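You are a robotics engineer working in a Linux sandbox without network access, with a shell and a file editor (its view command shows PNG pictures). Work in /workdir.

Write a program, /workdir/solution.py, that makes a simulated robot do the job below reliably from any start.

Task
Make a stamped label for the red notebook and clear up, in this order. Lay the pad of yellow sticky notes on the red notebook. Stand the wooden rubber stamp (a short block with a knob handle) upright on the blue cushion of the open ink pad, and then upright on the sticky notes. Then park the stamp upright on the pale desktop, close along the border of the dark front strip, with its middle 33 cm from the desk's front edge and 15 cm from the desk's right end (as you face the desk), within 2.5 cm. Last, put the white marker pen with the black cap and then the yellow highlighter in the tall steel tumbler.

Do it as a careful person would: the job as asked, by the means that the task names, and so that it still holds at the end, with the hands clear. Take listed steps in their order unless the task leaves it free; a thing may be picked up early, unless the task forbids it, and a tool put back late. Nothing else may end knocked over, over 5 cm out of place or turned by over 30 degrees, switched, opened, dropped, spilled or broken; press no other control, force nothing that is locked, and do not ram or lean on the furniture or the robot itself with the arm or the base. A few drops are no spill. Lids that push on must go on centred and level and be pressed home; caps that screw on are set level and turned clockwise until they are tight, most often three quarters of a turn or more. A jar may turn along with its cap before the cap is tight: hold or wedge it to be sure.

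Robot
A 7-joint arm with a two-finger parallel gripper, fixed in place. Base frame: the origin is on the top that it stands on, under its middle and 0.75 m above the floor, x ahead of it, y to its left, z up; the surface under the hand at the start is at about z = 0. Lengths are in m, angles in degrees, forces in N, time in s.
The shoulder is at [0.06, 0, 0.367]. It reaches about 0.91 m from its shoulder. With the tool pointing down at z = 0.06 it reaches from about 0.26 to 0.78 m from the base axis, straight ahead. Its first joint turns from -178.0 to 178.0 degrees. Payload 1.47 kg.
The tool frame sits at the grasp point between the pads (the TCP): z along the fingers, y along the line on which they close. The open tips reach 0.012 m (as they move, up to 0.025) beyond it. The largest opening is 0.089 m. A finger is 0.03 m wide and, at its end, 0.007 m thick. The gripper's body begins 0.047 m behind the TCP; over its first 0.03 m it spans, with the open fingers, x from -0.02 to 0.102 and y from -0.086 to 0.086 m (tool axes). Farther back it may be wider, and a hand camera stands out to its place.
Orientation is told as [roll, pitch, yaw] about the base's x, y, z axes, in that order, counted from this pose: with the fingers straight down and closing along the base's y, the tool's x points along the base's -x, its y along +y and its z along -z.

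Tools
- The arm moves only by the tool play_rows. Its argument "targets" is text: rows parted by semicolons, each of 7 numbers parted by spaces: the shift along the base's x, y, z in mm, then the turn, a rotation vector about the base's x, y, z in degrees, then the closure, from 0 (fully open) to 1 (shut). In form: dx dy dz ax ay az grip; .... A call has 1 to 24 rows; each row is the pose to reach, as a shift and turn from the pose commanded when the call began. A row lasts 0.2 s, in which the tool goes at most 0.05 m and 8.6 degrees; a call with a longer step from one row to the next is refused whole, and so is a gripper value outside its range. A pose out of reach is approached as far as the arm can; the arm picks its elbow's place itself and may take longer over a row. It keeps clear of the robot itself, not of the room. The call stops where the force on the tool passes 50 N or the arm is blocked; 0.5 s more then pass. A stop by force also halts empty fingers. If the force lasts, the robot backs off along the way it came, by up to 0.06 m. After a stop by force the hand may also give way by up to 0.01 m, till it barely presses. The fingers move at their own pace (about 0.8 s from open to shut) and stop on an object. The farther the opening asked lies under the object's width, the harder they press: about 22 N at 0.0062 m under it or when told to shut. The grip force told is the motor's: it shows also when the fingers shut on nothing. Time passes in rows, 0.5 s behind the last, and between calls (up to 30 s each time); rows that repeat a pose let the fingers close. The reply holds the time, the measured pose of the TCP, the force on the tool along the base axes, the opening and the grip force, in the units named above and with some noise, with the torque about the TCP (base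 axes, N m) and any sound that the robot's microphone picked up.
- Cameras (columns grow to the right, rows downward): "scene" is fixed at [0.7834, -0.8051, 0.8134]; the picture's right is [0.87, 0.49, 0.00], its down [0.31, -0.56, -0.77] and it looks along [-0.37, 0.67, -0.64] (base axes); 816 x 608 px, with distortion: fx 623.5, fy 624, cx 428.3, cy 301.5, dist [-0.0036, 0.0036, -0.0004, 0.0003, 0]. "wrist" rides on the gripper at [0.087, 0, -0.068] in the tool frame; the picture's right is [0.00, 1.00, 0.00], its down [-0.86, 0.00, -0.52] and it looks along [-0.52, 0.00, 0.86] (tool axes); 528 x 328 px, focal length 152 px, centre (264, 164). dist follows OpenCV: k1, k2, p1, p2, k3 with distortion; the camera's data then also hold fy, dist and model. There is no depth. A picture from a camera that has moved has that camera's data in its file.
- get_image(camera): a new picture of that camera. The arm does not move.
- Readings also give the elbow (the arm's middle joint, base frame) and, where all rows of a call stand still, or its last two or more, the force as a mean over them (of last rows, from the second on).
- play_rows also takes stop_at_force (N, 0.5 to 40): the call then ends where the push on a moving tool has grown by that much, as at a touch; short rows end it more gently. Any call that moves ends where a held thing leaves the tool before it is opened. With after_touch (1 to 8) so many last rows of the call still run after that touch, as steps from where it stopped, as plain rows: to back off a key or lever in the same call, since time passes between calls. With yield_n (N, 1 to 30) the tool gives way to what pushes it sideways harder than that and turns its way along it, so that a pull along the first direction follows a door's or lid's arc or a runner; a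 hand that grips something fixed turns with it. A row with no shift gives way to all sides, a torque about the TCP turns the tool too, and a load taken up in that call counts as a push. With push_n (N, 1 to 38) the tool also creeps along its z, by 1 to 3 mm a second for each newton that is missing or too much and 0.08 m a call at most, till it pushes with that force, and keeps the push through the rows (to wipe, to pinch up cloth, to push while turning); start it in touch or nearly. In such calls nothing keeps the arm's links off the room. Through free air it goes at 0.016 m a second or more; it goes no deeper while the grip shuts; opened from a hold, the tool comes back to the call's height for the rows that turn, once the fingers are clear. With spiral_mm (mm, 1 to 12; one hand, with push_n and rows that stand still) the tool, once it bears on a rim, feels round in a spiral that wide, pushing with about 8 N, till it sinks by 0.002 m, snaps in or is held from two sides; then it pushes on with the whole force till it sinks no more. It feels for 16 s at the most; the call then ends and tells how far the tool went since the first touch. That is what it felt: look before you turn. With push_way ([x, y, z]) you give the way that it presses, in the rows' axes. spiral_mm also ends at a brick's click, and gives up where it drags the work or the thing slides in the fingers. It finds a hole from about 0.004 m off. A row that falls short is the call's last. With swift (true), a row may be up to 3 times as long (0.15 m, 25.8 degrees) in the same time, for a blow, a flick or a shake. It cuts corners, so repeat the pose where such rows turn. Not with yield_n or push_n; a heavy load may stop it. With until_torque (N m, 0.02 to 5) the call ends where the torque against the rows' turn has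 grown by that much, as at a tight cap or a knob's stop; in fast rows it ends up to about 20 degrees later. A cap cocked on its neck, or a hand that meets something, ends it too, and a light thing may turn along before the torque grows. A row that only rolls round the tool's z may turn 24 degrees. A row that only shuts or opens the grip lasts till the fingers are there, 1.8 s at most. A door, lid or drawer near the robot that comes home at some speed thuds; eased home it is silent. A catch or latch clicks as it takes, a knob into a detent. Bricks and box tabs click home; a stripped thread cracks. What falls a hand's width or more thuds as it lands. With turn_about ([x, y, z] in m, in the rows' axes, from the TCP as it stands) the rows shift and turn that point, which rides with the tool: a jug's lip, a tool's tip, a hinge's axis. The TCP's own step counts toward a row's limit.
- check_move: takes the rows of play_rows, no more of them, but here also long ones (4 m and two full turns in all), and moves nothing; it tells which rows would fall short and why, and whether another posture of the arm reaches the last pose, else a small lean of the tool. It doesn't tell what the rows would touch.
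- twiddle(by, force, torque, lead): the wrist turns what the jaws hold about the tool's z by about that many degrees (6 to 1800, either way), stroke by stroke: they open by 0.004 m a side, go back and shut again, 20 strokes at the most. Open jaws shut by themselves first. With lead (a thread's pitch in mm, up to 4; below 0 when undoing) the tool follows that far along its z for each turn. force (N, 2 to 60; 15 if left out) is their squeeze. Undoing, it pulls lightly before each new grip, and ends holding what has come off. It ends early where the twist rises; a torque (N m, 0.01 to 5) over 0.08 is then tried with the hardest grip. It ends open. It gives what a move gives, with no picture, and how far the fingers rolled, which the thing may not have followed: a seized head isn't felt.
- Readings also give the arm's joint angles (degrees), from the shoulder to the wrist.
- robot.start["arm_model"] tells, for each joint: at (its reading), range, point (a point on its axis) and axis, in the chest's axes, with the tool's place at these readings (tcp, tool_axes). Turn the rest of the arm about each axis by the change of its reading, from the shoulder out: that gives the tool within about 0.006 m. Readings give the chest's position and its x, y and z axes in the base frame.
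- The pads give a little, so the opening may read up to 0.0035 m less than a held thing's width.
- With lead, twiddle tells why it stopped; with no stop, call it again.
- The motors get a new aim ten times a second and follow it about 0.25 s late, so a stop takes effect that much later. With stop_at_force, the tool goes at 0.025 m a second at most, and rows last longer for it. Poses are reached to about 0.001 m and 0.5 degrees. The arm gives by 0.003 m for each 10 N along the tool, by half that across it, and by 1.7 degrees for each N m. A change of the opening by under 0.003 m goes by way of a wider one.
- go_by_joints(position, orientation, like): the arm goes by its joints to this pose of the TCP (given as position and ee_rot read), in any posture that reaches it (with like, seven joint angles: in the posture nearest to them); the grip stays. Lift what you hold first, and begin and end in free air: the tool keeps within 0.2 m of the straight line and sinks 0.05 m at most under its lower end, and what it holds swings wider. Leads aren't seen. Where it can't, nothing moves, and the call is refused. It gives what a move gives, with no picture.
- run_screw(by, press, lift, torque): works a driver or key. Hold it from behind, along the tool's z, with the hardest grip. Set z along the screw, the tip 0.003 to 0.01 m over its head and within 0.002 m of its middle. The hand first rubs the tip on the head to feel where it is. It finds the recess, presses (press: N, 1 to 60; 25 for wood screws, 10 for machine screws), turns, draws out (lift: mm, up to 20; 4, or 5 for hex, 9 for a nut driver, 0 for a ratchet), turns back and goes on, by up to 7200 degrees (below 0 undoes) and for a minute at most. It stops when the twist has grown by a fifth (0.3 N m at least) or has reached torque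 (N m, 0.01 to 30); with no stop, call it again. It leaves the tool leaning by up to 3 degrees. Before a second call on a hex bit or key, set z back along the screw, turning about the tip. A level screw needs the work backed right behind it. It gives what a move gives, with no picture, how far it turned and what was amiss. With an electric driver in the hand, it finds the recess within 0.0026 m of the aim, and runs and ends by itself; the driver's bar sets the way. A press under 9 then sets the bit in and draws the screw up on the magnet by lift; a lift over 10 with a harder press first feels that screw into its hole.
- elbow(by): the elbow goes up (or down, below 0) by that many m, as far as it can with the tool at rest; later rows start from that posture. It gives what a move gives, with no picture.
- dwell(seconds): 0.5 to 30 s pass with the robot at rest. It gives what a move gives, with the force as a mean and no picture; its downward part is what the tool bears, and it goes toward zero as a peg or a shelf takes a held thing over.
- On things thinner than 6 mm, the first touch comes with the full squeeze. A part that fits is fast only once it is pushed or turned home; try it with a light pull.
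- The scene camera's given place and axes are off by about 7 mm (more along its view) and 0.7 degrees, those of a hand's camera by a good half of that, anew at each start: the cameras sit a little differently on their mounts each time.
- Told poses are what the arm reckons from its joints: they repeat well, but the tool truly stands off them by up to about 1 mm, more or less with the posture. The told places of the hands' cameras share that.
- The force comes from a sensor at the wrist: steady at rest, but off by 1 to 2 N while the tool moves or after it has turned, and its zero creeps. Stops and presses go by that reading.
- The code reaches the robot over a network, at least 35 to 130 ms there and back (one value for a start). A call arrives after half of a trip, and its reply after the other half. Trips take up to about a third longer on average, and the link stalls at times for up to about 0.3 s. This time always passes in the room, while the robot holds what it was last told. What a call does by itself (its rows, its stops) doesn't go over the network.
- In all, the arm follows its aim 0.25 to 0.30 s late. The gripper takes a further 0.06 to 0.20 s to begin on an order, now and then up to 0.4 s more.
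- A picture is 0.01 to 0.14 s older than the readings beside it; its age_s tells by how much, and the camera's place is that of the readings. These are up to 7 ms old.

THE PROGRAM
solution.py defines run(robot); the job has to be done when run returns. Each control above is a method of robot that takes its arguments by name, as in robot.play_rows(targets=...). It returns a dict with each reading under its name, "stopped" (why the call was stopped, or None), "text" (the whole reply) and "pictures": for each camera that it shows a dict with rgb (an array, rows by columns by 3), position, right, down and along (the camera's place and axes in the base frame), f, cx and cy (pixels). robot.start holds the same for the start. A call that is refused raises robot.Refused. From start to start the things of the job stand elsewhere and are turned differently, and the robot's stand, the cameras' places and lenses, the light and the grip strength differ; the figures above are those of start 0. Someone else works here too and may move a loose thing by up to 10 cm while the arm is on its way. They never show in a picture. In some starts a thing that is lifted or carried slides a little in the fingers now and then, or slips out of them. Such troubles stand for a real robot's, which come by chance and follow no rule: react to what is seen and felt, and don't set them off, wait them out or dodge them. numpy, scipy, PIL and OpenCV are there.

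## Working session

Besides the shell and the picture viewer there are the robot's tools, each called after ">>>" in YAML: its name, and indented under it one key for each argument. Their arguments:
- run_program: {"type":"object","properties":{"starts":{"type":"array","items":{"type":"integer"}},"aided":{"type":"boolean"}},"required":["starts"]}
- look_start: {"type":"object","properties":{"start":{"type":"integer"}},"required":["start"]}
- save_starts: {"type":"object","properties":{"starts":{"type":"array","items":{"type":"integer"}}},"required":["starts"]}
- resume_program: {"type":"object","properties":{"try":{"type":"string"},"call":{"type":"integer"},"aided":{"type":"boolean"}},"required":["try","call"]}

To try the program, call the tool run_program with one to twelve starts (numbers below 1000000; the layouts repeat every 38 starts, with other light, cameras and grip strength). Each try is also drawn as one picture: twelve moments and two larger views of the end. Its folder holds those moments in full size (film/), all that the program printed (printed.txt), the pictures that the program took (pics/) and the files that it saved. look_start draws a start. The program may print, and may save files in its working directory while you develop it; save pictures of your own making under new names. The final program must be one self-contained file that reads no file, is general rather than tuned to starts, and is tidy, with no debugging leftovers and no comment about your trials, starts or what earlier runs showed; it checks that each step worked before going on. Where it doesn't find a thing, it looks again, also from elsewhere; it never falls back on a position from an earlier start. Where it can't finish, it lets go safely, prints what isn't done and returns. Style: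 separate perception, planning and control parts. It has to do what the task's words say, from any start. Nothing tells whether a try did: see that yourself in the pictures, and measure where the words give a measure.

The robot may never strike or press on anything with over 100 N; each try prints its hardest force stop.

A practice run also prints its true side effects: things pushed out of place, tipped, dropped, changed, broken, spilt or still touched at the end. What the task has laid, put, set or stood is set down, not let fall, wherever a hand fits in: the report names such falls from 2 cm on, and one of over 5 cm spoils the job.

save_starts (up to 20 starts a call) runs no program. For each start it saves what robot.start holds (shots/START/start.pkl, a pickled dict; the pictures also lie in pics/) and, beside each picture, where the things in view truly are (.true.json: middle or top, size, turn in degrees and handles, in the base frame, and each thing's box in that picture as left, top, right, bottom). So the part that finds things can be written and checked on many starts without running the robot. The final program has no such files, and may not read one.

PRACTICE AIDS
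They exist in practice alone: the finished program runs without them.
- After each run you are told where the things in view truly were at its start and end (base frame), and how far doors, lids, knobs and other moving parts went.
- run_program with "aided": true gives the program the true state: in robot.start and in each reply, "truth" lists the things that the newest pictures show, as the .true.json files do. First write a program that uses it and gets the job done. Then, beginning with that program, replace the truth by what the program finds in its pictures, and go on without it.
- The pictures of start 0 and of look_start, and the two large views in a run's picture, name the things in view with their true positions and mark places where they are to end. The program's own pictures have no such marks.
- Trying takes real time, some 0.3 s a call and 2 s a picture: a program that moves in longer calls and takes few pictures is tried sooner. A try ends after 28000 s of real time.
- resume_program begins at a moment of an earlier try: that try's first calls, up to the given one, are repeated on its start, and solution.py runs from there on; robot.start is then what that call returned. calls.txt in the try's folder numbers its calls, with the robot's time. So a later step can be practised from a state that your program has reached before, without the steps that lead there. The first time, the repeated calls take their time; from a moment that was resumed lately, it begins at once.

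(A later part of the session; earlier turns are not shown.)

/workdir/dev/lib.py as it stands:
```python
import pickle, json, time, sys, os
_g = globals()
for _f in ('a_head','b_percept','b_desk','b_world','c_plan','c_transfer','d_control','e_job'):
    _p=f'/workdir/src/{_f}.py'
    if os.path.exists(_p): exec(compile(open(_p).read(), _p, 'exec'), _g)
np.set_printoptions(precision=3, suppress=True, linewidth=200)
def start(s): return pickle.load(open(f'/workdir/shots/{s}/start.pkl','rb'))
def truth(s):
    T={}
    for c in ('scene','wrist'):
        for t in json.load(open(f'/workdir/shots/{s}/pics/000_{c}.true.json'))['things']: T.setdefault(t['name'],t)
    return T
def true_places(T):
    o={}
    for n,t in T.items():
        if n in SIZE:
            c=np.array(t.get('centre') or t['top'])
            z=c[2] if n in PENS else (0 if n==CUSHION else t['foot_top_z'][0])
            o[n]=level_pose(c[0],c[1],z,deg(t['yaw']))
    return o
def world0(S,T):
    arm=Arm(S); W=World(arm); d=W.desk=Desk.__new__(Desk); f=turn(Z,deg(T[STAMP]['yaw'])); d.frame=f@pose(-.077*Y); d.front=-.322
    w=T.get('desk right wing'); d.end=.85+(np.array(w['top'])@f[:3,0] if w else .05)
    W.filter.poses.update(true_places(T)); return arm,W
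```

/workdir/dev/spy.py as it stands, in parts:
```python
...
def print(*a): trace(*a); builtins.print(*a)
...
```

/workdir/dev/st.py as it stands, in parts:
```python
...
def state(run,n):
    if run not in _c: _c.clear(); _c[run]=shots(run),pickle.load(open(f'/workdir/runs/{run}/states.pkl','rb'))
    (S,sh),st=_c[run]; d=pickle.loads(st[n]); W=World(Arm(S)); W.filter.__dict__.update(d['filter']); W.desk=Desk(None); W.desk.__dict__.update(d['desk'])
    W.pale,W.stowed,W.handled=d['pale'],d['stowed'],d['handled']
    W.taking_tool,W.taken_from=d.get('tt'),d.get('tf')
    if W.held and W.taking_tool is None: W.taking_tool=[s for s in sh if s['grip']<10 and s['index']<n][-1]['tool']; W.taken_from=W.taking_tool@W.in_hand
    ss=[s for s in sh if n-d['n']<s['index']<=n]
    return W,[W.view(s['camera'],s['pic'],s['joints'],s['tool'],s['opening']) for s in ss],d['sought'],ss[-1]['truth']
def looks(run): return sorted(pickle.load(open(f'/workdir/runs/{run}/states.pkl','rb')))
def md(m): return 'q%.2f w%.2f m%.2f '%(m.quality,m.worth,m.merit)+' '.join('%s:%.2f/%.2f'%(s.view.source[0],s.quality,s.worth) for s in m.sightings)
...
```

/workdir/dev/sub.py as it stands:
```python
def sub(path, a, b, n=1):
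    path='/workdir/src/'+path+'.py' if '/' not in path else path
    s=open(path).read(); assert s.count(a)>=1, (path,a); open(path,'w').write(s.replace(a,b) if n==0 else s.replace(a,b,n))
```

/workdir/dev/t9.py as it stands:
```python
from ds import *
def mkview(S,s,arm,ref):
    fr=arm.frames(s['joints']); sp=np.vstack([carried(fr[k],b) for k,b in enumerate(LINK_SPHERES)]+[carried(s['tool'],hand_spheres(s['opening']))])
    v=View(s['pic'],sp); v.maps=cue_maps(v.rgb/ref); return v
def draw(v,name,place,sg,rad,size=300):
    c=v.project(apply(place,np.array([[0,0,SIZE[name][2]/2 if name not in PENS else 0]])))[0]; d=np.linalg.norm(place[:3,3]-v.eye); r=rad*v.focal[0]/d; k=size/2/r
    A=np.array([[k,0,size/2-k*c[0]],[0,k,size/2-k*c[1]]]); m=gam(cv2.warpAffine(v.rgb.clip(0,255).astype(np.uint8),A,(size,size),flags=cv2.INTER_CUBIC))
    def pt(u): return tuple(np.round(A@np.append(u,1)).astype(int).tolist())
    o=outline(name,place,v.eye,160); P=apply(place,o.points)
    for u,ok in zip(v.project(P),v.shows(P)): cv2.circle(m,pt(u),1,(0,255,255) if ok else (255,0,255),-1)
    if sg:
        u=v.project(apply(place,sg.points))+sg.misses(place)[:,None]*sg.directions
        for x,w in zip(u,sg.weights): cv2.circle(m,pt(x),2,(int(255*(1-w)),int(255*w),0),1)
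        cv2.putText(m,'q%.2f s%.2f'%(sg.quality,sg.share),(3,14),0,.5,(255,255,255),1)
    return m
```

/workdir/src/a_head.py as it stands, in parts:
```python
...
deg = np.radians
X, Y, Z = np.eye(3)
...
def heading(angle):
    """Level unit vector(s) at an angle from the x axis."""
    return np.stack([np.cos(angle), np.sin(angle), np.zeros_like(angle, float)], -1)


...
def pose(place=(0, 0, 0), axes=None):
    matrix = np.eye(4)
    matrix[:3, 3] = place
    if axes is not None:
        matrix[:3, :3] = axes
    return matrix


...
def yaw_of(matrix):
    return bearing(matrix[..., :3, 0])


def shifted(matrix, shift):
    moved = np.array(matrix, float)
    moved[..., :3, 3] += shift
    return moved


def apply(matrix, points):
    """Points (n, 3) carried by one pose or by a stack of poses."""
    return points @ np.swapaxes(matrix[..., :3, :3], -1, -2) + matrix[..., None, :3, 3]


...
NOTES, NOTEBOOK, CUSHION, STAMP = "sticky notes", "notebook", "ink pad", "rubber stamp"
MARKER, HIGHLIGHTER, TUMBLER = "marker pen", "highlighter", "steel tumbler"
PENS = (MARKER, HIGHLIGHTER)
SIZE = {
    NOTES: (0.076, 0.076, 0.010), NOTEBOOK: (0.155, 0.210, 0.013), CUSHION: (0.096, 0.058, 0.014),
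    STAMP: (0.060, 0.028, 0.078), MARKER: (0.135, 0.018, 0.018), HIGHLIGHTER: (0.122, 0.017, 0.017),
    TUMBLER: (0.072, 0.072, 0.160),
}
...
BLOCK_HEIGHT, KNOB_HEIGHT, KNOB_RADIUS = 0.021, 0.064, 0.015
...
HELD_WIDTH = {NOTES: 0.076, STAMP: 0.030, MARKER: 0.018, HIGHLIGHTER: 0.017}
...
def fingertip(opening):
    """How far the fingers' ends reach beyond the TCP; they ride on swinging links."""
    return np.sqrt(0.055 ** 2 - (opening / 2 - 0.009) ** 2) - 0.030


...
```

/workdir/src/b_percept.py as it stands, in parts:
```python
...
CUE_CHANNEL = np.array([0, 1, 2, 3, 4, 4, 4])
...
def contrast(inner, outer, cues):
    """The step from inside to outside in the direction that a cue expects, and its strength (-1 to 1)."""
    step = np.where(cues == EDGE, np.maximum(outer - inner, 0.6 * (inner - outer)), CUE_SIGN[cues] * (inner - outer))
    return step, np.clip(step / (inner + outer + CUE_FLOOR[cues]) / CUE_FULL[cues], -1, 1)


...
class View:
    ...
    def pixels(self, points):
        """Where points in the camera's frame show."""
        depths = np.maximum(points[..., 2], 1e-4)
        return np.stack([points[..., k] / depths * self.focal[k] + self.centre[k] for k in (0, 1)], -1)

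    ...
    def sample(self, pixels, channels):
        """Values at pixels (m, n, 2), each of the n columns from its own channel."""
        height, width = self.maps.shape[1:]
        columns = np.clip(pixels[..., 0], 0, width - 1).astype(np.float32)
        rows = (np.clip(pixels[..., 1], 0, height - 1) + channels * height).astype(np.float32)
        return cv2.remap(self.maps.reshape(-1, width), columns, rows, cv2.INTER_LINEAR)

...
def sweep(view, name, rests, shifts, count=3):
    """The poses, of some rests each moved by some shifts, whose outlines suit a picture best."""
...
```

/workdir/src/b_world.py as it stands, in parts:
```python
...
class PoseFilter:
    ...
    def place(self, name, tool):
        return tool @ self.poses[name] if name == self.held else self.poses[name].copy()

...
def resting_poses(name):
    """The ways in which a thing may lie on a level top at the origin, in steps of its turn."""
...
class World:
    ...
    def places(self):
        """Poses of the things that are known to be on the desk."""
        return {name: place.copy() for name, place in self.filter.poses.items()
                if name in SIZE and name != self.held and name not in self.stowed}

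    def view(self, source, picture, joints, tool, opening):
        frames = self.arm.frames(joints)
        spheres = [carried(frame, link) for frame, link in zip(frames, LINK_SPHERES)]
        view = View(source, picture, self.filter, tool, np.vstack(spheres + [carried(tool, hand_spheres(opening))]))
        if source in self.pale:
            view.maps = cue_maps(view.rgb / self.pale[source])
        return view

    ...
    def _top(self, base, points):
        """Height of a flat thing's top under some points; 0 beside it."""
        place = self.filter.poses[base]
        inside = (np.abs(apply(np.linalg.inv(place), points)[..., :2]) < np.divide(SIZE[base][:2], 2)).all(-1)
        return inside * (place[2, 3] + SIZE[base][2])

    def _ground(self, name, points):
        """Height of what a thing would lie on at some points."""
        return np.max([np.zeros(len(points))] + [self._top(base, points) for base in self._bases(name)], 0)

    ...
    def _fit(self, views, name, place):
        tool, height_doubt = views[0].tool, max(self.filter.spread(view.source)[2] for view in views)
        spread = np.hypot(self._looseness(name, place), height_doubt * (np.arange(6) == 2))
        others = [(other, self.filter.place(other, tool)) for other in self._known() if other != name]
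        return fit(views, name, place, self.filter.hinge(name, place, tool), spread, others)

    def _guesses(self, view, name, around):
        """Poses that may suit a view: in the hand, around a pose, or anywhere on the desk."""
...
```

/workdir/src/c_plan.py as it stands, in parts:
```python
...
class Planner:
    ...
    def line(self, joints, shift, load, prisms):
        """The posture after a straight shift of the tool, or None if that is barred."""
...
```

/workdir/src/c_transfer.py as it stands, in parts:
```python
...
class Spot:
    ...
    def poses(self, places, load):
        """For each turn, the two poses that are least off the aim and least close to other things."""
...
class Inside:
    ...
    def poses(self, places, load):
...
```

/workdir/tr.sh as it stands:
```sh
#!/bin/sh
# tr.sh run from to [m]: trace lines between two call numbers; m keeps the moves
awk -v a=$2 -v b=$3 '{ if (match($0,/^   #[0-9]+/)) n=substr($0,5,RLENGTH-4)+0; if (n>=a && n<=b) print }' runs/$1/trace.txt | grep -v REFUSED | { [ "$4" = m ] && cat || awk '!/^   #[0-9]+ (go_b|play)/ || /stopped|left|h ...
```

View /workdir/start0/pics/000_scene.png

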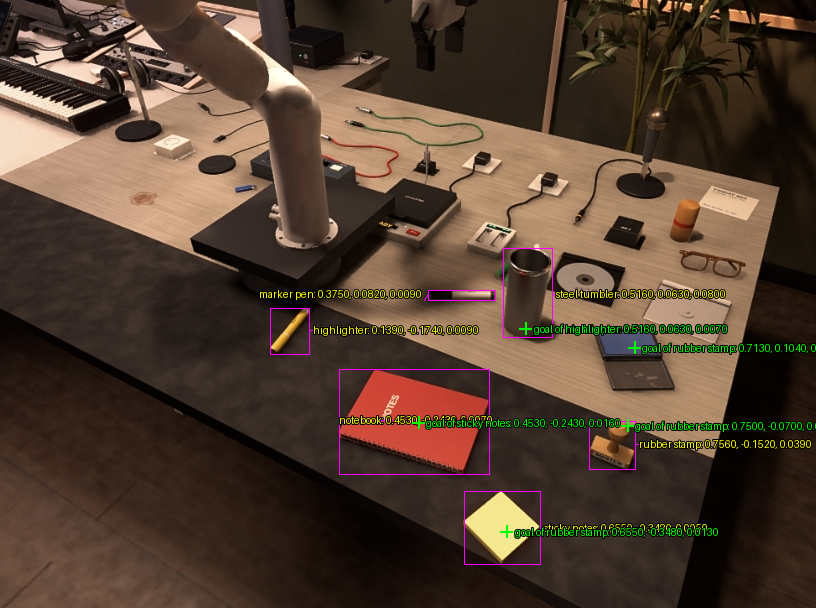

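```bash
cd /workdir/dev && export OMP_NUM_THREADS=1 OPENBLAS_NUM_THREADS=1 && python3 - <<'E'
from sub import sub
sub('b_percept','''    @cached_property
    def _desktop_logs(self):
        """Log colours of the picture; nan where the robot hides the desktop's plane."""
''','''    @cached_property
    def desktop_shown(self):
        """Per pixel: 0 where the robot hides the desktop's plane, else 1."""
''')
sub('b_percept','''        shown = cv2.resize(shown.astype(np.uint8), (width, height), interpolation=cv2.INTER_NEAREST)
        return np.where(shown[..., None], np.log(self.rgb + 6), np.float32(np.nan))
''','''        return cv2.resize(shown.astype(np.uint8), (width, height), interpolation=cv2.INTER_NEAREST)

    @cached_property
    def _desktop_logs(self):
        return np.where(self.desktop_shown[..., None], np.log(self.rgb + 6), np.float32(np.nan))
''')
sub('b_percept','''def sweep(view, name, rests, shifts, count=3):''','''def sweep(view, name, rests, shifts, on_desk=False, count=3):''')
sub('b_percept','''    around = np.vstack([np.zeros(3), 0.2 * SIZE[name][0] * heading(deg(np.arange(0, 360, 45)))])
''','''    around = np.vstack([np.zeros(3), *(part * SIZE[name][0] * heading(deg(np.arange(0, 360, step)))
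                                       for part, step in ((0.2, 45), (0.36, 15))[:1 + (name in PENS)])])
''')
sub('b_percept','''            inner, outer = (view.sample(view.pixels(moves + side), CUE_CHANNEL[line.cues]) for side in sides)
            scores = contrast(inner, outer, line.cues)[1].mean(1)
''','''            pixels = [view.pixels(moves + side) for side in sides]
            scores = contrast(*(view.sample(side, CUE_CHANNEL[line.cues]) for side in pixels), line.cues)[1] - 0.2
            if on_desk:
                scores *= cv2.remap(view.desktop_shown, pixels[0], None, cv2.INTER_NEAREST)
            scores = scores.mean(1)
''')
sub('b_percept','if score < 0.2 or len','if score <= 0 or len')
sub('b_world','sweep(view, name, rests, shifts)]','sweep(view, name, rests, shifts, on_desk=True)]')
E
cat > v1.py <<'E'
from st import *
for n in [n for n in looks('014_start19') if 225<=n<=300]:
    W,vs,so,T=state('014_start19',n); c=true_places(T)[HIGHLIGHTER]
    if HIGHLIGHTER not in so: continue
    t=time.time(); ms=[W._fit(vs,HIGHLIGHTER,p) for p in W._guesses(vs[0],HIGHLIGHTER,W.places()[HIGHLIGHTER])]
    print(n,'true',md(W._fit(vs,HIGHLIGHTER,c))[:18],[(md(m)[:18],m.place[:2,3].round(3).tolist(),round(np.degrees(yaw_of(m.place)))) for m in ms],c[:2,3],round(np.degrees(yaw_of(c))),'%.1f'%(time.time()-t))
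E
python3 v1.py
```

```text
228 true q0.90 w0.81 m0.40  [('q0.90 w0.81 m0.40 ', [0.171, 0.088], 177), ('q0.73 w0.85 m0.28 ', [0.193, 0.087], -3), ('q0.71 w0.78 m0.24 ', [0.212, 0.085], -3)] [0.172 0.087] 177 0.2
231 true q0.68 w0.60 m0.17  [('q0.68 w0.60 m0.17 ', [0.108, 0.145], 167), ('q0.75 w0.39 m0.14 ', [0.096, 0.147], -12), ('q0.39 w0.93 m-0.01', [0.176, 0.129], -14)] [0.109 0.145] 166 0.1
234 true q0.87 w0.47 m0.22  [('q0.86 w0.47 m0.21 ', [0.109, 0.145], 166), ('q0.29 w0.62 m-0.07', [0.183, 0.159], 34), ('q0.82 w0.45 m0.19 ', [0.108, 0.143], 170)] [0.109 0.145] 166 0.1
235 true q0.85 w0.32 m0.14  [('q0.80 w0.33 m0.13 ', [0.108, 0.15], 158), ('q0.24 w1.00 m-0.16', [0.242, 0.181], -164), ('q0.44 w0.47 m0.02 ', [0.122, 0.174], 130)] [0.109 0.145] 166 0.1
237 true q0.85 w0.31 m0.14  [('q0.49 w0.52 m0.05 ', [0.227, 0.208], 0), ('q0.73 w0.32 m0.11 ', [0.105, 0.131], -174), ('q0.83 w0.31 m0.13 ', [0.11, 0.151], 158)] [0.109 0.145] 166 0.1
238 true q0.73 w0.34 m0.11  [('q0.72 w0.35 m0.11 ', [0.112, 0.157], 149), ('q0.74 w0.33 m0.11 ', [0.108, 0.144], 167), ('q0.72 w0.33 m0.10 ', [0.107, 0.135], 178)] [0.109 0.145] 166 0.1
243 true q0.00 w0.00 m-0.00 [('q0.32 w1.00 m-0.08', [0.546, -0.28], 120), ('q0.33 w1.00 m-0.07', [0.578, -0.321], -149), ('q0.28 w1.00 m-0.12', [0.566, -0.313], -58)] [0.109 0.145] 166 0.3
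244 true q0.73 w0.34 m0.11  [('q0.41 w1.00 m0.01 ', [0.585, -0.239], -58), ('q0.43 w1.00 m0.03 ', [0.583, -0.237], 126), ('q0.35 w1.00 m-0.05', [0.567, -0.302], -153)] [0.109 0.145] 166 0.2
272 true q0.00 w0.00 m-0.00 [('q0.33 w1.00 m-0.07', [0.549, -0.285], 122), ('q0.36 w1.00 m-0.04', [0.552, -0.276], -147), ('q0.32 w1.00 m-0.08', [0.593, -0.256], 123)] [0.109 0.145] 166 0.3
273 true q0.74 w0.36 m0.12  [('q0.44 w1.00 m0.04 ', [0.585, -0.239], -58), ('q0.43 w1.00 m0.03 ', [0.583, -0.237], 126), ('q0.47 w1.00 m0.07 ', [0.554, -0.26], -145)] [0.109 0.145] 166 0.2
275 true q0.00 w0.00 m-0.00 [('q0.36 w0.94 m-0.04', [0.554, -0.275], -146), ('q0.35 w0.92 m-0.04', [0.616, -0.293], -59), ('q0.39 w0.93 m-0.01', [0.588, -0.255], 31)] [0.109 0.145] 166 0.1
276 true q0.73 w0.34 m0.11  [('q0.43 w1.00 m0.03 ', [0.584, -0.236], -58), ('q0.31 w1.00 m-0.09', [0.547, -0.277], 123), ('q0.47 w1.00 m0.07 ', [0.554, -0.259], -145)] [0.109 0.145] 166 0.2
296 true q0.48 w0.25 m0.02  [('q0.65 w0.59 m0.14 ', [0.232, 0.204], 2), ('q0.18 w1.00 m-0.22', [0.229, 0.168], -125), ('q0.17 w0.75 m-0.17', [0.213, 0.19], -153)] [0.109 0.145] 166 0.1
298 true q0.72 w0.55 m0.18  [('q0.74 w0.55 m0.19 ', [0.108, 0.145], 167), ('q0.44 w0.82 m0.03 ', [0.148, 0.135], 164), ('q0.31 w1.00 m-0.09', [0.178, 0.129], -13)] [0.109 0.145] 166 0.2
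```

```bash
cd /workdir/dev && export OMP_NUM_THREADS=1 OPENBLAS_NUM_THREADS=1 && python3 - <<'E'
from sub import sub
sub('b_world','''    def _top(self, base, points):
        """Height of a flat thing's top under some points; 0 beside it."""
        place = self.filter.poses[base]
        inside = (np.abs(apply(np.linalg.inv(place), points)[..., :2]) < np.divide(SIZE[base][:2], 2)).all(-1)
''','''    def _top(self, base, points, grown=0.0):
        """Height of a flat thing's top under some points; 0 beside it."""
        place = self.filter.poses[base]
        inside = (np.abs(apply(np.linalg.inv(place), points)[..., :2]) < np.divide(SIZE[base][:2], 2) + grown).all(-1)
''')
sub('b_world','''        if name in self.handled:
            shifts[:, 2] = self._ground(name, shifts)
        ways = resting_poses(name)[:None if name in self.handled else 1]
        return [place for rests in ways for place in sweep(view, name, rests, shifts, on_desk=True)]
''','''        if name in self.handled:
            shifts[:, 2] = self._ground(name, shifts)
        ways, regions = resting_poses(name)[:None if name in self.handled else 1], [shifts]
        if name == HIGHLIGHTER and NOTES in self.places():
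            on_yellow = self._top(NOTES, shifts, 0.012) > 0
            regions = [shifts[~on_yellow], shifts[on_yellow]]
        return [place for rests in ways for region in regions if len(region)
                for place in sweep(view, name, rests, region, on_desk=True)]
''')
sub('b_world','''            lead = 0.04 if sought and name != self.held else 0.15
            if (rival.quality > max(self.SURE_QUALITY, usual.quality + lead) and rival.worth > 0.75 * usual.worth
''','''            tipped = name == STAMP and abs(rival.place[2, 2] - place[2, 2]) > 0.5
            lead = 0.04 if sought and name != self.held and not tipped else 0.15
            if (rival.quality > max(self.SURE_QUALITY, usual.quality + lead)
                    and (rival.worth > 0.75 * usual.worth or usual.quality < 0.3)
''')
E
python3 v1.py | cut -c1-250 | sed -n '7,20p'; ../tr.sh 014_start19 222 246 
```

```text
243 true q0.00 w0.00 m-0.00 [('q0.16 w0.89 m-0.21', [0.53, -0.252], 118), ('q0.14 w0.78 m-0.20', [0.57, -0.225], -49), ('q0.13 w1.00 m-0.27', [0.542, -0.327], 81), ('q0.33 w1.00 m-0.07', [0.551, -0.276], -146), ('q0.32 w1.00 m-0.08', [0.548, -0.284],
244 true q0.73 w0.34 m0.11  [('q0.38 w0.40 m-0.01', [0.582, -0.38], -79), ('q0.28 w0.50 m-0.06', [0.609, -0.367], -48), ('q0.18 w0.61 m-0.13', [0.604, -0.351], -44), ('q0.41 w1.00 m0.01 ', [0.585, -0.239], -58), ('q0.43 w1.00 m0.03 ', [0.583, -0.237]
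272 true q0.00 w0.00 m-0.00 [('q0.14 w0.70 m-0.18', [0.567, -0.226], -46), ('q0.18 w1.00 m-0.22', [0.535, -0.263], 120), ('q0.09 w1.00 m-0.31', [0.631, -0.263], 165), ('q0.33 w1.00 m-0.07', [0.549, -0.285], 122), ('q0.36 w1.00 m-0.04', [0.552, -0.276
273 true q0.74 w0.36 m0.12  [('q0.26 w0.58 m-0.08', [0.605, -0.36], -49), ('q0.00 w0.00 m-0.00', [0.598, -0.37], -50), ('q0.40 w0.40 m0.00 ', [0.58, -0.379], -80), ('q0.44 w1.00 m0.04 ', [0.585, -0.239], -58), ('q0.43 w1.00 m0.03 ', [0.583, -0.237], 
275 true q0.00 w0.00 m-0.00 [('q0.17 w0.81 m-0.19', [0.612, -0.241], 27), ('q0.13 w0.89 m-0.24', [0.627, -0.261], -105), ('q0.17 w0.91 m-0.21', [0.535, -0.304], 156), ('q0.36 w0.94 m-0.04', [0.554, -0.275], -146), ('q0.35 w0.92 m-0.04', [0.616, -0.29
276 true q0.73 w0.34 m0.11  [('q0.17 w0.74 m-0.17', [0.502, -0.26], -24), ('q0.25 w1.00 m-0.15', [0.574, -0.212], -68), ('q0.23 w0.87 m-0.15', [0.509, -0.246], -42), ('q0.43 w1.00 m0.03 ', [0.584, -0.236], -58), ('q0.31 w1.00 m-0.09', [0.547, -0.277]
296 true q0.48 w0.25 m0.02  [('q0.65 w0.59 m0.14 ', [0.232, 0.204], 2), ('q0.18 w1.00 m-0.22', [0.229, 0.168], -125), ('q0.17 w0.75 m-0.17', [0.213, 0.19], -153)] [0.109 0.145] 166 0.1
298 true q0.72 w0.55 m0.18  [('q0.74 w0.55 m0.19 ', [0.108, 0.145], 167), ('q0.44 w0.82 m0.03 ', [0.148, 0.135], 164), ('q0.31 w1.00 m-0.09', [0.178, 0.129], -13)] [0.109 0.145] 166 0.1awk: fatal: cannot open file `runs/014_start19/trace.txt' for reading: No such file or directory
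```

```bash
cd /workdir && ./tr.sh 014_start10 60 135 | head -70
```

```text
#60 look w 1.0s rubber e[0,-1,0] y-135/45 t0/0
grasp rubber stamp
#63 look w 1.3s rubber e[-1,-1,0] y-135/45 t0/0
#66 look w 0.3s rubber e[0,0,1] y-135/45 t1/0
bring 
#69 look ws 0.9s sticky e[-1,0,1] y107/-73 t0/0 | rubber e[0,1,-1] y-163/17 t2/1
#72 play t121.7 p[478,-154,93] F[0.0,0.2,0.2] g28.8/22 q[-18,22,-2,134,5,24,108] stopped in row 11
let_go 
#75 look w 0.9s rubber e[-1,0,0] y-163/17 t0/0
STEP rubber stamp None 268
find rubber stamp
#77 look w 0.5s rubber e[-1,0,0] y-164/17 t0/0
approach rubber stamp
#79 look w 0.6s rubber e[-1,0,0] y-163/17 t0/0
grasp rubber stamp
#82 look w 0.8s rubber e[-1,0,0] y-163/17 t0/0
#85 look w 0.4s rubber e[-1,0,1] y-163/17 t0/0
bring 
#86 go_b t143.2 p[758,-89,123] F[1.8,-1.8,2.5] g0.0/18 q[-6,51,-2,81,7,34,-12] dq32 the held thing left the tool; the commanded pose is now the  
Trouble: the rubber stamp slipped out of the fingers.
withdraw 
find rubber stamp
#89 look w 0.4s rubber UNSEEN e[143,95,24] y-29/170 t0/90
#90 look s 0.3s rubber UNSEEN e[143,95,24] y-29/170 t0/90
#92 look w 0.2s rubber UNSEEN e[143,95,24] y-29/170 t0/90
#93 look s 0.3s rubber UNSEEN e[143,95,24] y-29/170 t0/90
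adopt rubber stamp e[0,-1,2] y-15/170 t95/90
adopt rubber stamp e[-4,-11,24] y-98/170 t0/90
#98 look w 0.5s rubber e[-4,-11,24] y-98/170 t0/90
#100 look w 0.4s rubber e[-5,-9,24] y-97/170 t0/90
approach rubber stamp
#103 look w 0.5s rubber e[-4,-10,24] y-96/170 t0/90
grasp rubber stamp
#106 look w 1.0s rubber UNSEEN e[-4,-10,24] y-96/170 t0/90
find rubber stamp
#111 look w 0.5s rubber e[-5,-9,24] y-96/170 t0/90
approach rubber stamp
#113 look w 0.7s rubber e[-4,-10,24] y-96/170 t0/90
grasp rubber stamp
adopt rubber stamp e[-1,1,1] y-12/170 t89/90
#116 look w 1.0s rubber e[-1,1,1] y-12/170 t89/90
find rubber stamp
adopt rubber stamp e[-4,-11,24] y-95/170 t0/90
#119 look w 0.8s rubber e[-4,-11,24] y-95/170 t0/90
#121 look w 0.5s rubber e[-6,-10,24] y-95/170 t0/90
approach rubber stamp
#123 look w 0.8s rubber e[-5,-8,24] y-94/170 t0/90
grasp rubber stamp
adopt rubber stamp e[-3,0,9] y-10/170 t90/90
#126 look w 0.8s rubber e[-3,0,9] y-10/170 t90/90
find rubber stamp
adopt rubber stamp e[-4,-10,24] y-99/170 t0/90
#129 look w 0.7s rubber e[-4,-10,24] y-99/170 t0/90
#131 look w 0.4s rubber e[-5,-10,24] y-96/170 t0/90
approach rubber stamp
#133 look w 0.7s rubber e[-3,-10,24] y-98/170 t0/90
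grasp rubber stamp
adopt rubber stamp e[0,2,1] y-12/170 t89/90
```

```bash
cd /workdir && sed -i '2i cd /workdir' tr.sh && cd dev && export OMP_NUM_THREADS=1 OPENBLAS_NUM_THREADS=1 && python3 - <<'E'
from sub import sub
sub('b_world','tipped = name == STAMP and abs(','tipped = name == STAMP and len(views) == 1 and abs(')
sub('a_head','Prism(pose((0, 0.0475, 0)), (0.135, 0.1775), 0.0, 0.07, 0.10)','Prism(pose((0, 0.0475, 0)), (0.135, 0.1775), 0.013, 0.057, 0.113)')
sub('b_world','''        in_hand = np.linalg.inv(tool) @ self.filter.poses[name]
        if name == STAMP:
            knob = apply(in_hand, KNOB_HEIGHT * Z[None])[0]
            in_hand, contact = shifted(in_hand, -knob[1] * Y), knob * (1, 0, 1)
        else:
            contact = (fingertip(HELD_WIDTH[name]) - 0.008) * Z
            axes = in_hand[:3, :1] if name in PENS else in_hand[:3, :2]
            along = axes[:, np.abs(axes[1]).argmin()]
            in_hand = pose(axes=Rotation.align_vectors(along * (1, 0, 1), along)[0].as_matrix()) @ in_hand
            in_hand[1, 3] = 0
''','''        in_hand, contact = gripped(name, self.filter.poses[name], tool)
''')
sub('b_world','"""The fingers have closed on a thing, which draws it to their middle."""','"""The fingers have closed on a thing."""')
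sub('a_head','''@dataclass
class Prism:''','''def gripped(name, place, tool):
    """A thing's pose in the tool's frame once the fingers have drawn it to their middle, and where they touch it."""
    in_hand = np.linalg.inv(tool) @ place
    if name == STAMP:
        knob = apply(in_hand, KNOB_HEIGHT * Z[None])[0]
        return shifted(in_hand, -knob[1] * Y), knob * (1, 0, 1)
    contact = (fingertip(HELD_WIDTH[name]) - 0.008) * Z
    axes = in_hand[:3, :1] if name in PENS else in_hand[:3, :2]
    along = axes[:, np.abs(axes[1]).argmin()]
    spin = pose(axes=Rotation.align_vectors(along * (1, 0, 1), along)[0].as_matrix())
    in_hand = pose(contact) @ spin @ pose(-contact) @ in_hand
    in_hand[1, 3] = 0
    return in_hand, contact


@dataclass
class Prism:''')
E
(python3 p1.py $(seq 0 2 37) > o1.txt &  python3 p1.py $(seq 1 2 37) > o2.txt; wait); sort -n o1.txt o2.txt
```

```text
 0 t12 >t12  0.5 11|t15 >t15  0.3 11|t 0 >t 0  0.8 11|t15 >t15  0.5 11|t 0 >t86f 3.4 33d62|t30 >t60f 3.9 22d81 5s
 1 tnan >t 0  0.3 11|t30 >t30  0.6 11|t 0 >t 0  0.6 11|t 0 >t 0  0.4 11|t30 >t59f 3.0 22d71|t30 >t60f 3.3 22d81 4s
 2 t42 >t42  1.9 12|t45 >t45  0.9 22|t 0 >t 0  0.6 22|t15 >t15  0.5 11|t15 >t70f 2.9 12d68|t30 >t60f 3.9 22d81 4s
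 3 t34 >t34  4.8 12|t15 >t15  0.3 11|t 0 >t 0  0.6 11|t15 >t15  0.6 11|t30 >t57f 2.9 22d71|t30 >t60f 3.4 12d81 4s
 4 tnan >t 0  0.4 11|t30 >t30  0.5 11|t30 >t30  1.0 11|t30 >t30  0.7 22|t30 >t57f 3.3 22d71|t30 >t60f 4.0 22d81 5s
 5 t42 >t42  1.2 13|t30 >t30  0.6 21|t30 >t30  1.0 11|t30 >t30  0.6 22|t15 >t71f 3.1 23d68|t30 >t60f 3.6 22d81 5s
 6 t42 >t42  1.0 12|t15 >t15  0.5 21|t 0 >t 0  0.5 11|t 0 >tnan  1.2 11|t12 >t86f 5.6 12!2d62|t30 >t60f 3.8 12d81 6s
 7 t24 >t24  0.8 12|t15 >t15  0.3 11|t30 >t30  1.0 11|t 0 >t 0  0.6 11|t30 >t68f 2.9 22d71|tnan >t90f 3.6 12d72 4s
 8 t 0 >t 0  0.1 11|t 0 >t 0  0.2 11|t 0 >t 0  0.5 11|t15 >t15  0.4 11|tnan >t86f 3.2 22d62|t15 >t75f 4.0 22d78 4s
 9 t34 >t34  0.6 11|--NONE-- |t15 >t15  0.6 11|t45 >t45  1.9 21|t15 >t71f 3.2 13d68|t 0 >t90f 3.5 22d72 4s
10 t50 >t50  2.1 22|t45 >t45  1.0 21|t 0 >t 0  0.7 21|t15 >t15  0.7 11|t30 >t58f 2.9 22d71|t 0 >t90f 3.6 22d72 4s
11 t50 >t50  2.4 12|t 0 >t 0  0.3 11|t 0 >t 0  0.8 11|t 0 >t 0  0.5 11|t15 >t82f 2.9 13d68|t15 >t76f 3.8 23d78 5s
12 tnan >t 0  0.4 11|tnan >tnan  0.2 11|t 0 >t 0  0.6 11|t 0 >tnan  0.6 11|t30 >t58f 3.0 22d71|tnan >t90f 4.2 12d72 5s
13 t42 >t42  2.5 12|t15 >t15  0.4 21|t30 >t30  0.9 11|t15 >t15  0.7 11|t30 >t57f 2.9 22d71|t30 >t60f 3.8 12d81 4s
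14 t34 >t34  0.7 12|t30 >t30  0.5 11|t 0 >t 0  0.5 11|t15 >t15  9.1 11|t30 >t58f 3.0 23d71|t15 >t75f 3.5 22d78 6s
15 t42 >t42  2.1 12|t45 >t45  0.8 22|t15 >t15  0.8 21|t15 >t15  0.5 11|t30 >t58f 2.9 23d71|t30 >t60f 3.7 22d81 5s
16 t42 >t42  1.4 12|t45 >t45  0.8 12|t30 >t30  1.0 11|t15 >t15  0.7 21|t15 >t72f 2.9 23d68|t30 >t60f 3.9 22d81 5s
17 t50 >t50  2.5 12|t15 >t15  0.4 21|t 0 >tnan  0.6 11|t15 >t15  0.6 11|t30 >t57f 3.2 23d71|t30 >t60f 3.5 12d81 4s
18 --NONE(pull True)-- |t 0 >t 0  0.2 11|t 0 >t 0  0.7 11|t 0 >tnan  0.6 11|tnan >t84f 4.8 23d62|t30 >t60f 3.5 32d81 5s
19 t42 >t42  0.9 11|t15 >t15  0.4 21|t15 >t15  0.8 11|t45 >t45  2.1 11|t 0 >t84f 3.0 13d62|t 0 >t90f 5.0 32d72 6s
20 t24 >t24  0.8 11|t 0 >t 0  0.1 11|t 0 >tnan  0.7 11|t 0 >t 0  0.6 11|t12 >t87f 5.2 23d62|t 0 >t90f 3.6 22d72 5s
21 t24 >t24  0.8 12|t 0 >t 0  0.2 11|t 0 >tnan  0.6 11|t15 >t15  0.5 11|t30 >t57f 3.1 22d71|t30 >t60f 3.5 12d81 4s
22 t34 >t34  1.0 12|t 0 >t 0  0.3 11|t 0 >t 0  0.7 11|t15 >t15  0.6 11|--NONE-- |t30 >t61f 3.5 22d81 4s
23 t34 >t34  1.4 12|t 0 >t 0  0.2 21|t15 >t15  1.0 11|t15 >t15  0.8 11|t30 >t69f 2.5 12d71|t30 >t60f 3.7 22d81 4s
24 --NONE(pull True)-- |t 0 >t 0  0.1 11|t 0 >tnan  0.6 11|t15 >t15  0.6 11|t30 >t69f 2.9 22d71|t30 >t61f 3.5 12d81 4s
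25 t 0 >t 0  0.4 11|t 0 >t 0  0.2 11|t 0 >t 0  0.5 11|t15 >t15  0.6 11|t30 >t68f 2.9 22d71|t30 >t60f 4.2 24d81 4s
26 t42 >t42  1.1 12|t30 >t30  0.6 11|t 0 >t 0  0.6 11|t15 >t15  0.7 11|t15 >t83f 3.6 33d68|t30 >t61f 3.5 22d81 5s
27 t34 >t34  0.7 12|t15 >t15  0.6 11|t30 >t30  0.8 11|t15 >t15  0.5 11|t30 >t59f 3.1 32d71|t30 >t61f 3.6 22d81 4s
28 t56 >t56  2.4 23|t15 >t15  0.4 21|t 0 >t 0  0.7 11|t15 >t15  0.5 11|t30 >t69f 2.7 22d71|t 0 >t90f 3.6 12d72 6s
29 t24 >t24  0.8 11|t45 >t45  2.2 11|t 0 >t 0  0.7 21|t15 >t15  0.7 11|t30 >t60f 3.2 22d71|t30 >t60f 3.4 13d81 4s
30 t24 >t24  0.7 11|t 0 >tnan  0.1 11|t 0 >t 0  0.7 11|t15 >t15  0.5 11|t15 >t71f 3.3 22d68|t30 >t60f 3.4 22d81 5s
31 tnan >tnan  0.2 11|t15 >t15  0.4 11|t 0 >t 0  0.7 11|t30 >t30  0.8 12|t15 >t70f 2.8 13d68|t15 >t75f 3.6 12d78 5s
32 t24 >t24  0.7 12|t 0 >t 0  0.3 21|t 0 >t 0  0.6 11|t15 >t15  0.5 11|t30 >t58f 3.0 22d71|t30 >t60f 3.3 22d81 5s
33 t56 >t56  4.5 12|t15 >t15  0.3 11|t15 >t15  0.7 11|t15 >t15  0.5 11|t30 >t57f 2.9 22d71|t 0 >t90f 4.3 22d72 4s
34 t42 >t42  1.7 12|t15 >t15  0.2 11|t15 >t15  0.7 11|t30 >t30  0.7 12|t30 >t56f 2.8 23d71|t30 >t60f 3.7 22d81 5s
35 t34 >t34  0.9 11|t 0 >t 0  0.4 21|t 0 >t 0  0.7 11|t 0 >tnan  0.5 11|--NONE-- |t30 >t60f 3.8 12d81 11s
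36 t42 >t42  2.4 12|t15 >t15  0.3 21|t15 >t15  0.9 11|t15 >t15  0.6 11|t30 >t69f 2.5 22d71|t45 >t46f 4.1 22d75 4s
37 t42 >t42  1.2 12|t 0 >t 0  0.2 23|t 0 >t 0  0.7 13|t15 >t15  0.6 11|tnan >t87f 3.2 22d62|--NONE--  4s/workdir/dev/p1.py:3: RuntimeWarning: invalid value encountered in arccos
  z=st.tool[:3,2]; return 't%2.0f'%np.degrees(np.arccos(-z[2]))+('f' if st.tool[2,0]<-.05 else ' ')
/workdir/dev/p1.py:3: RuntimeWarning: invalid value encountered in arccos
  z=st.tool[:3,2]; return 't%2.0f'%np.degrees(np.arccos(-z[2]))+('f' if st.tool[2,0]<-.05 else ' ')
```

```bash
cd /workdir/dev && export OMP_NUM_THREADS=1 OPENBLAS_NUM_THREADS=1 && sed -i 's/np.arccos(-z\[2\])/np.arccos(min(1,-z[2]))/' p1.py && cat > v2.py <<'E'
from lib import *
im=np.full((900,900,3),255,np.uint8); k=1500
def px(p): return (int(300+k*p[0]),int(450-k*p[1]))
cv2.rectangle(im,px((-.135,-.13)),px((.135,.225)),(0,0,0),1); cv2.circle(im,px((0,0)),int(.11*k),(150,150,150),1)
for s in range(38):
    T=truth(s); P=true_places(T)
    for n in PENS:
        p=P[n]; e=apply(p,np.array([[-SIZE[n][0]/2,0,0],[SIZE[n][0]/2,0,0]]))
        if np.linalg.norm(p[:2,3])<.36:
            cv2.line(im,px(e[0]),px(e[1]),(0,0,255) if s in(22,35,37) else (200,120,0),2); cv2.putText(im,str(s),px(e[1]),0,.45,(0,0,0))
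    for n in (STAMP,NOTES,TUMBLER):
        if np.linalg.norm(P[n][:2,3])<.36: cv2.circle(im,px(P[n][:2,3]),int(k*SIZE[n][0]/2),(0,160,0),1); cv2.putText(im,n[:3]+str(s),px(P[n][:2,3]),0,.4,(0,100,0))
cv2.imwrite('/tmp/v.png',cv2.resize(im,(720,720),interpolation=cv2.INTER_AREA))
E
python3 v2.py
```

```text
(no output)
```

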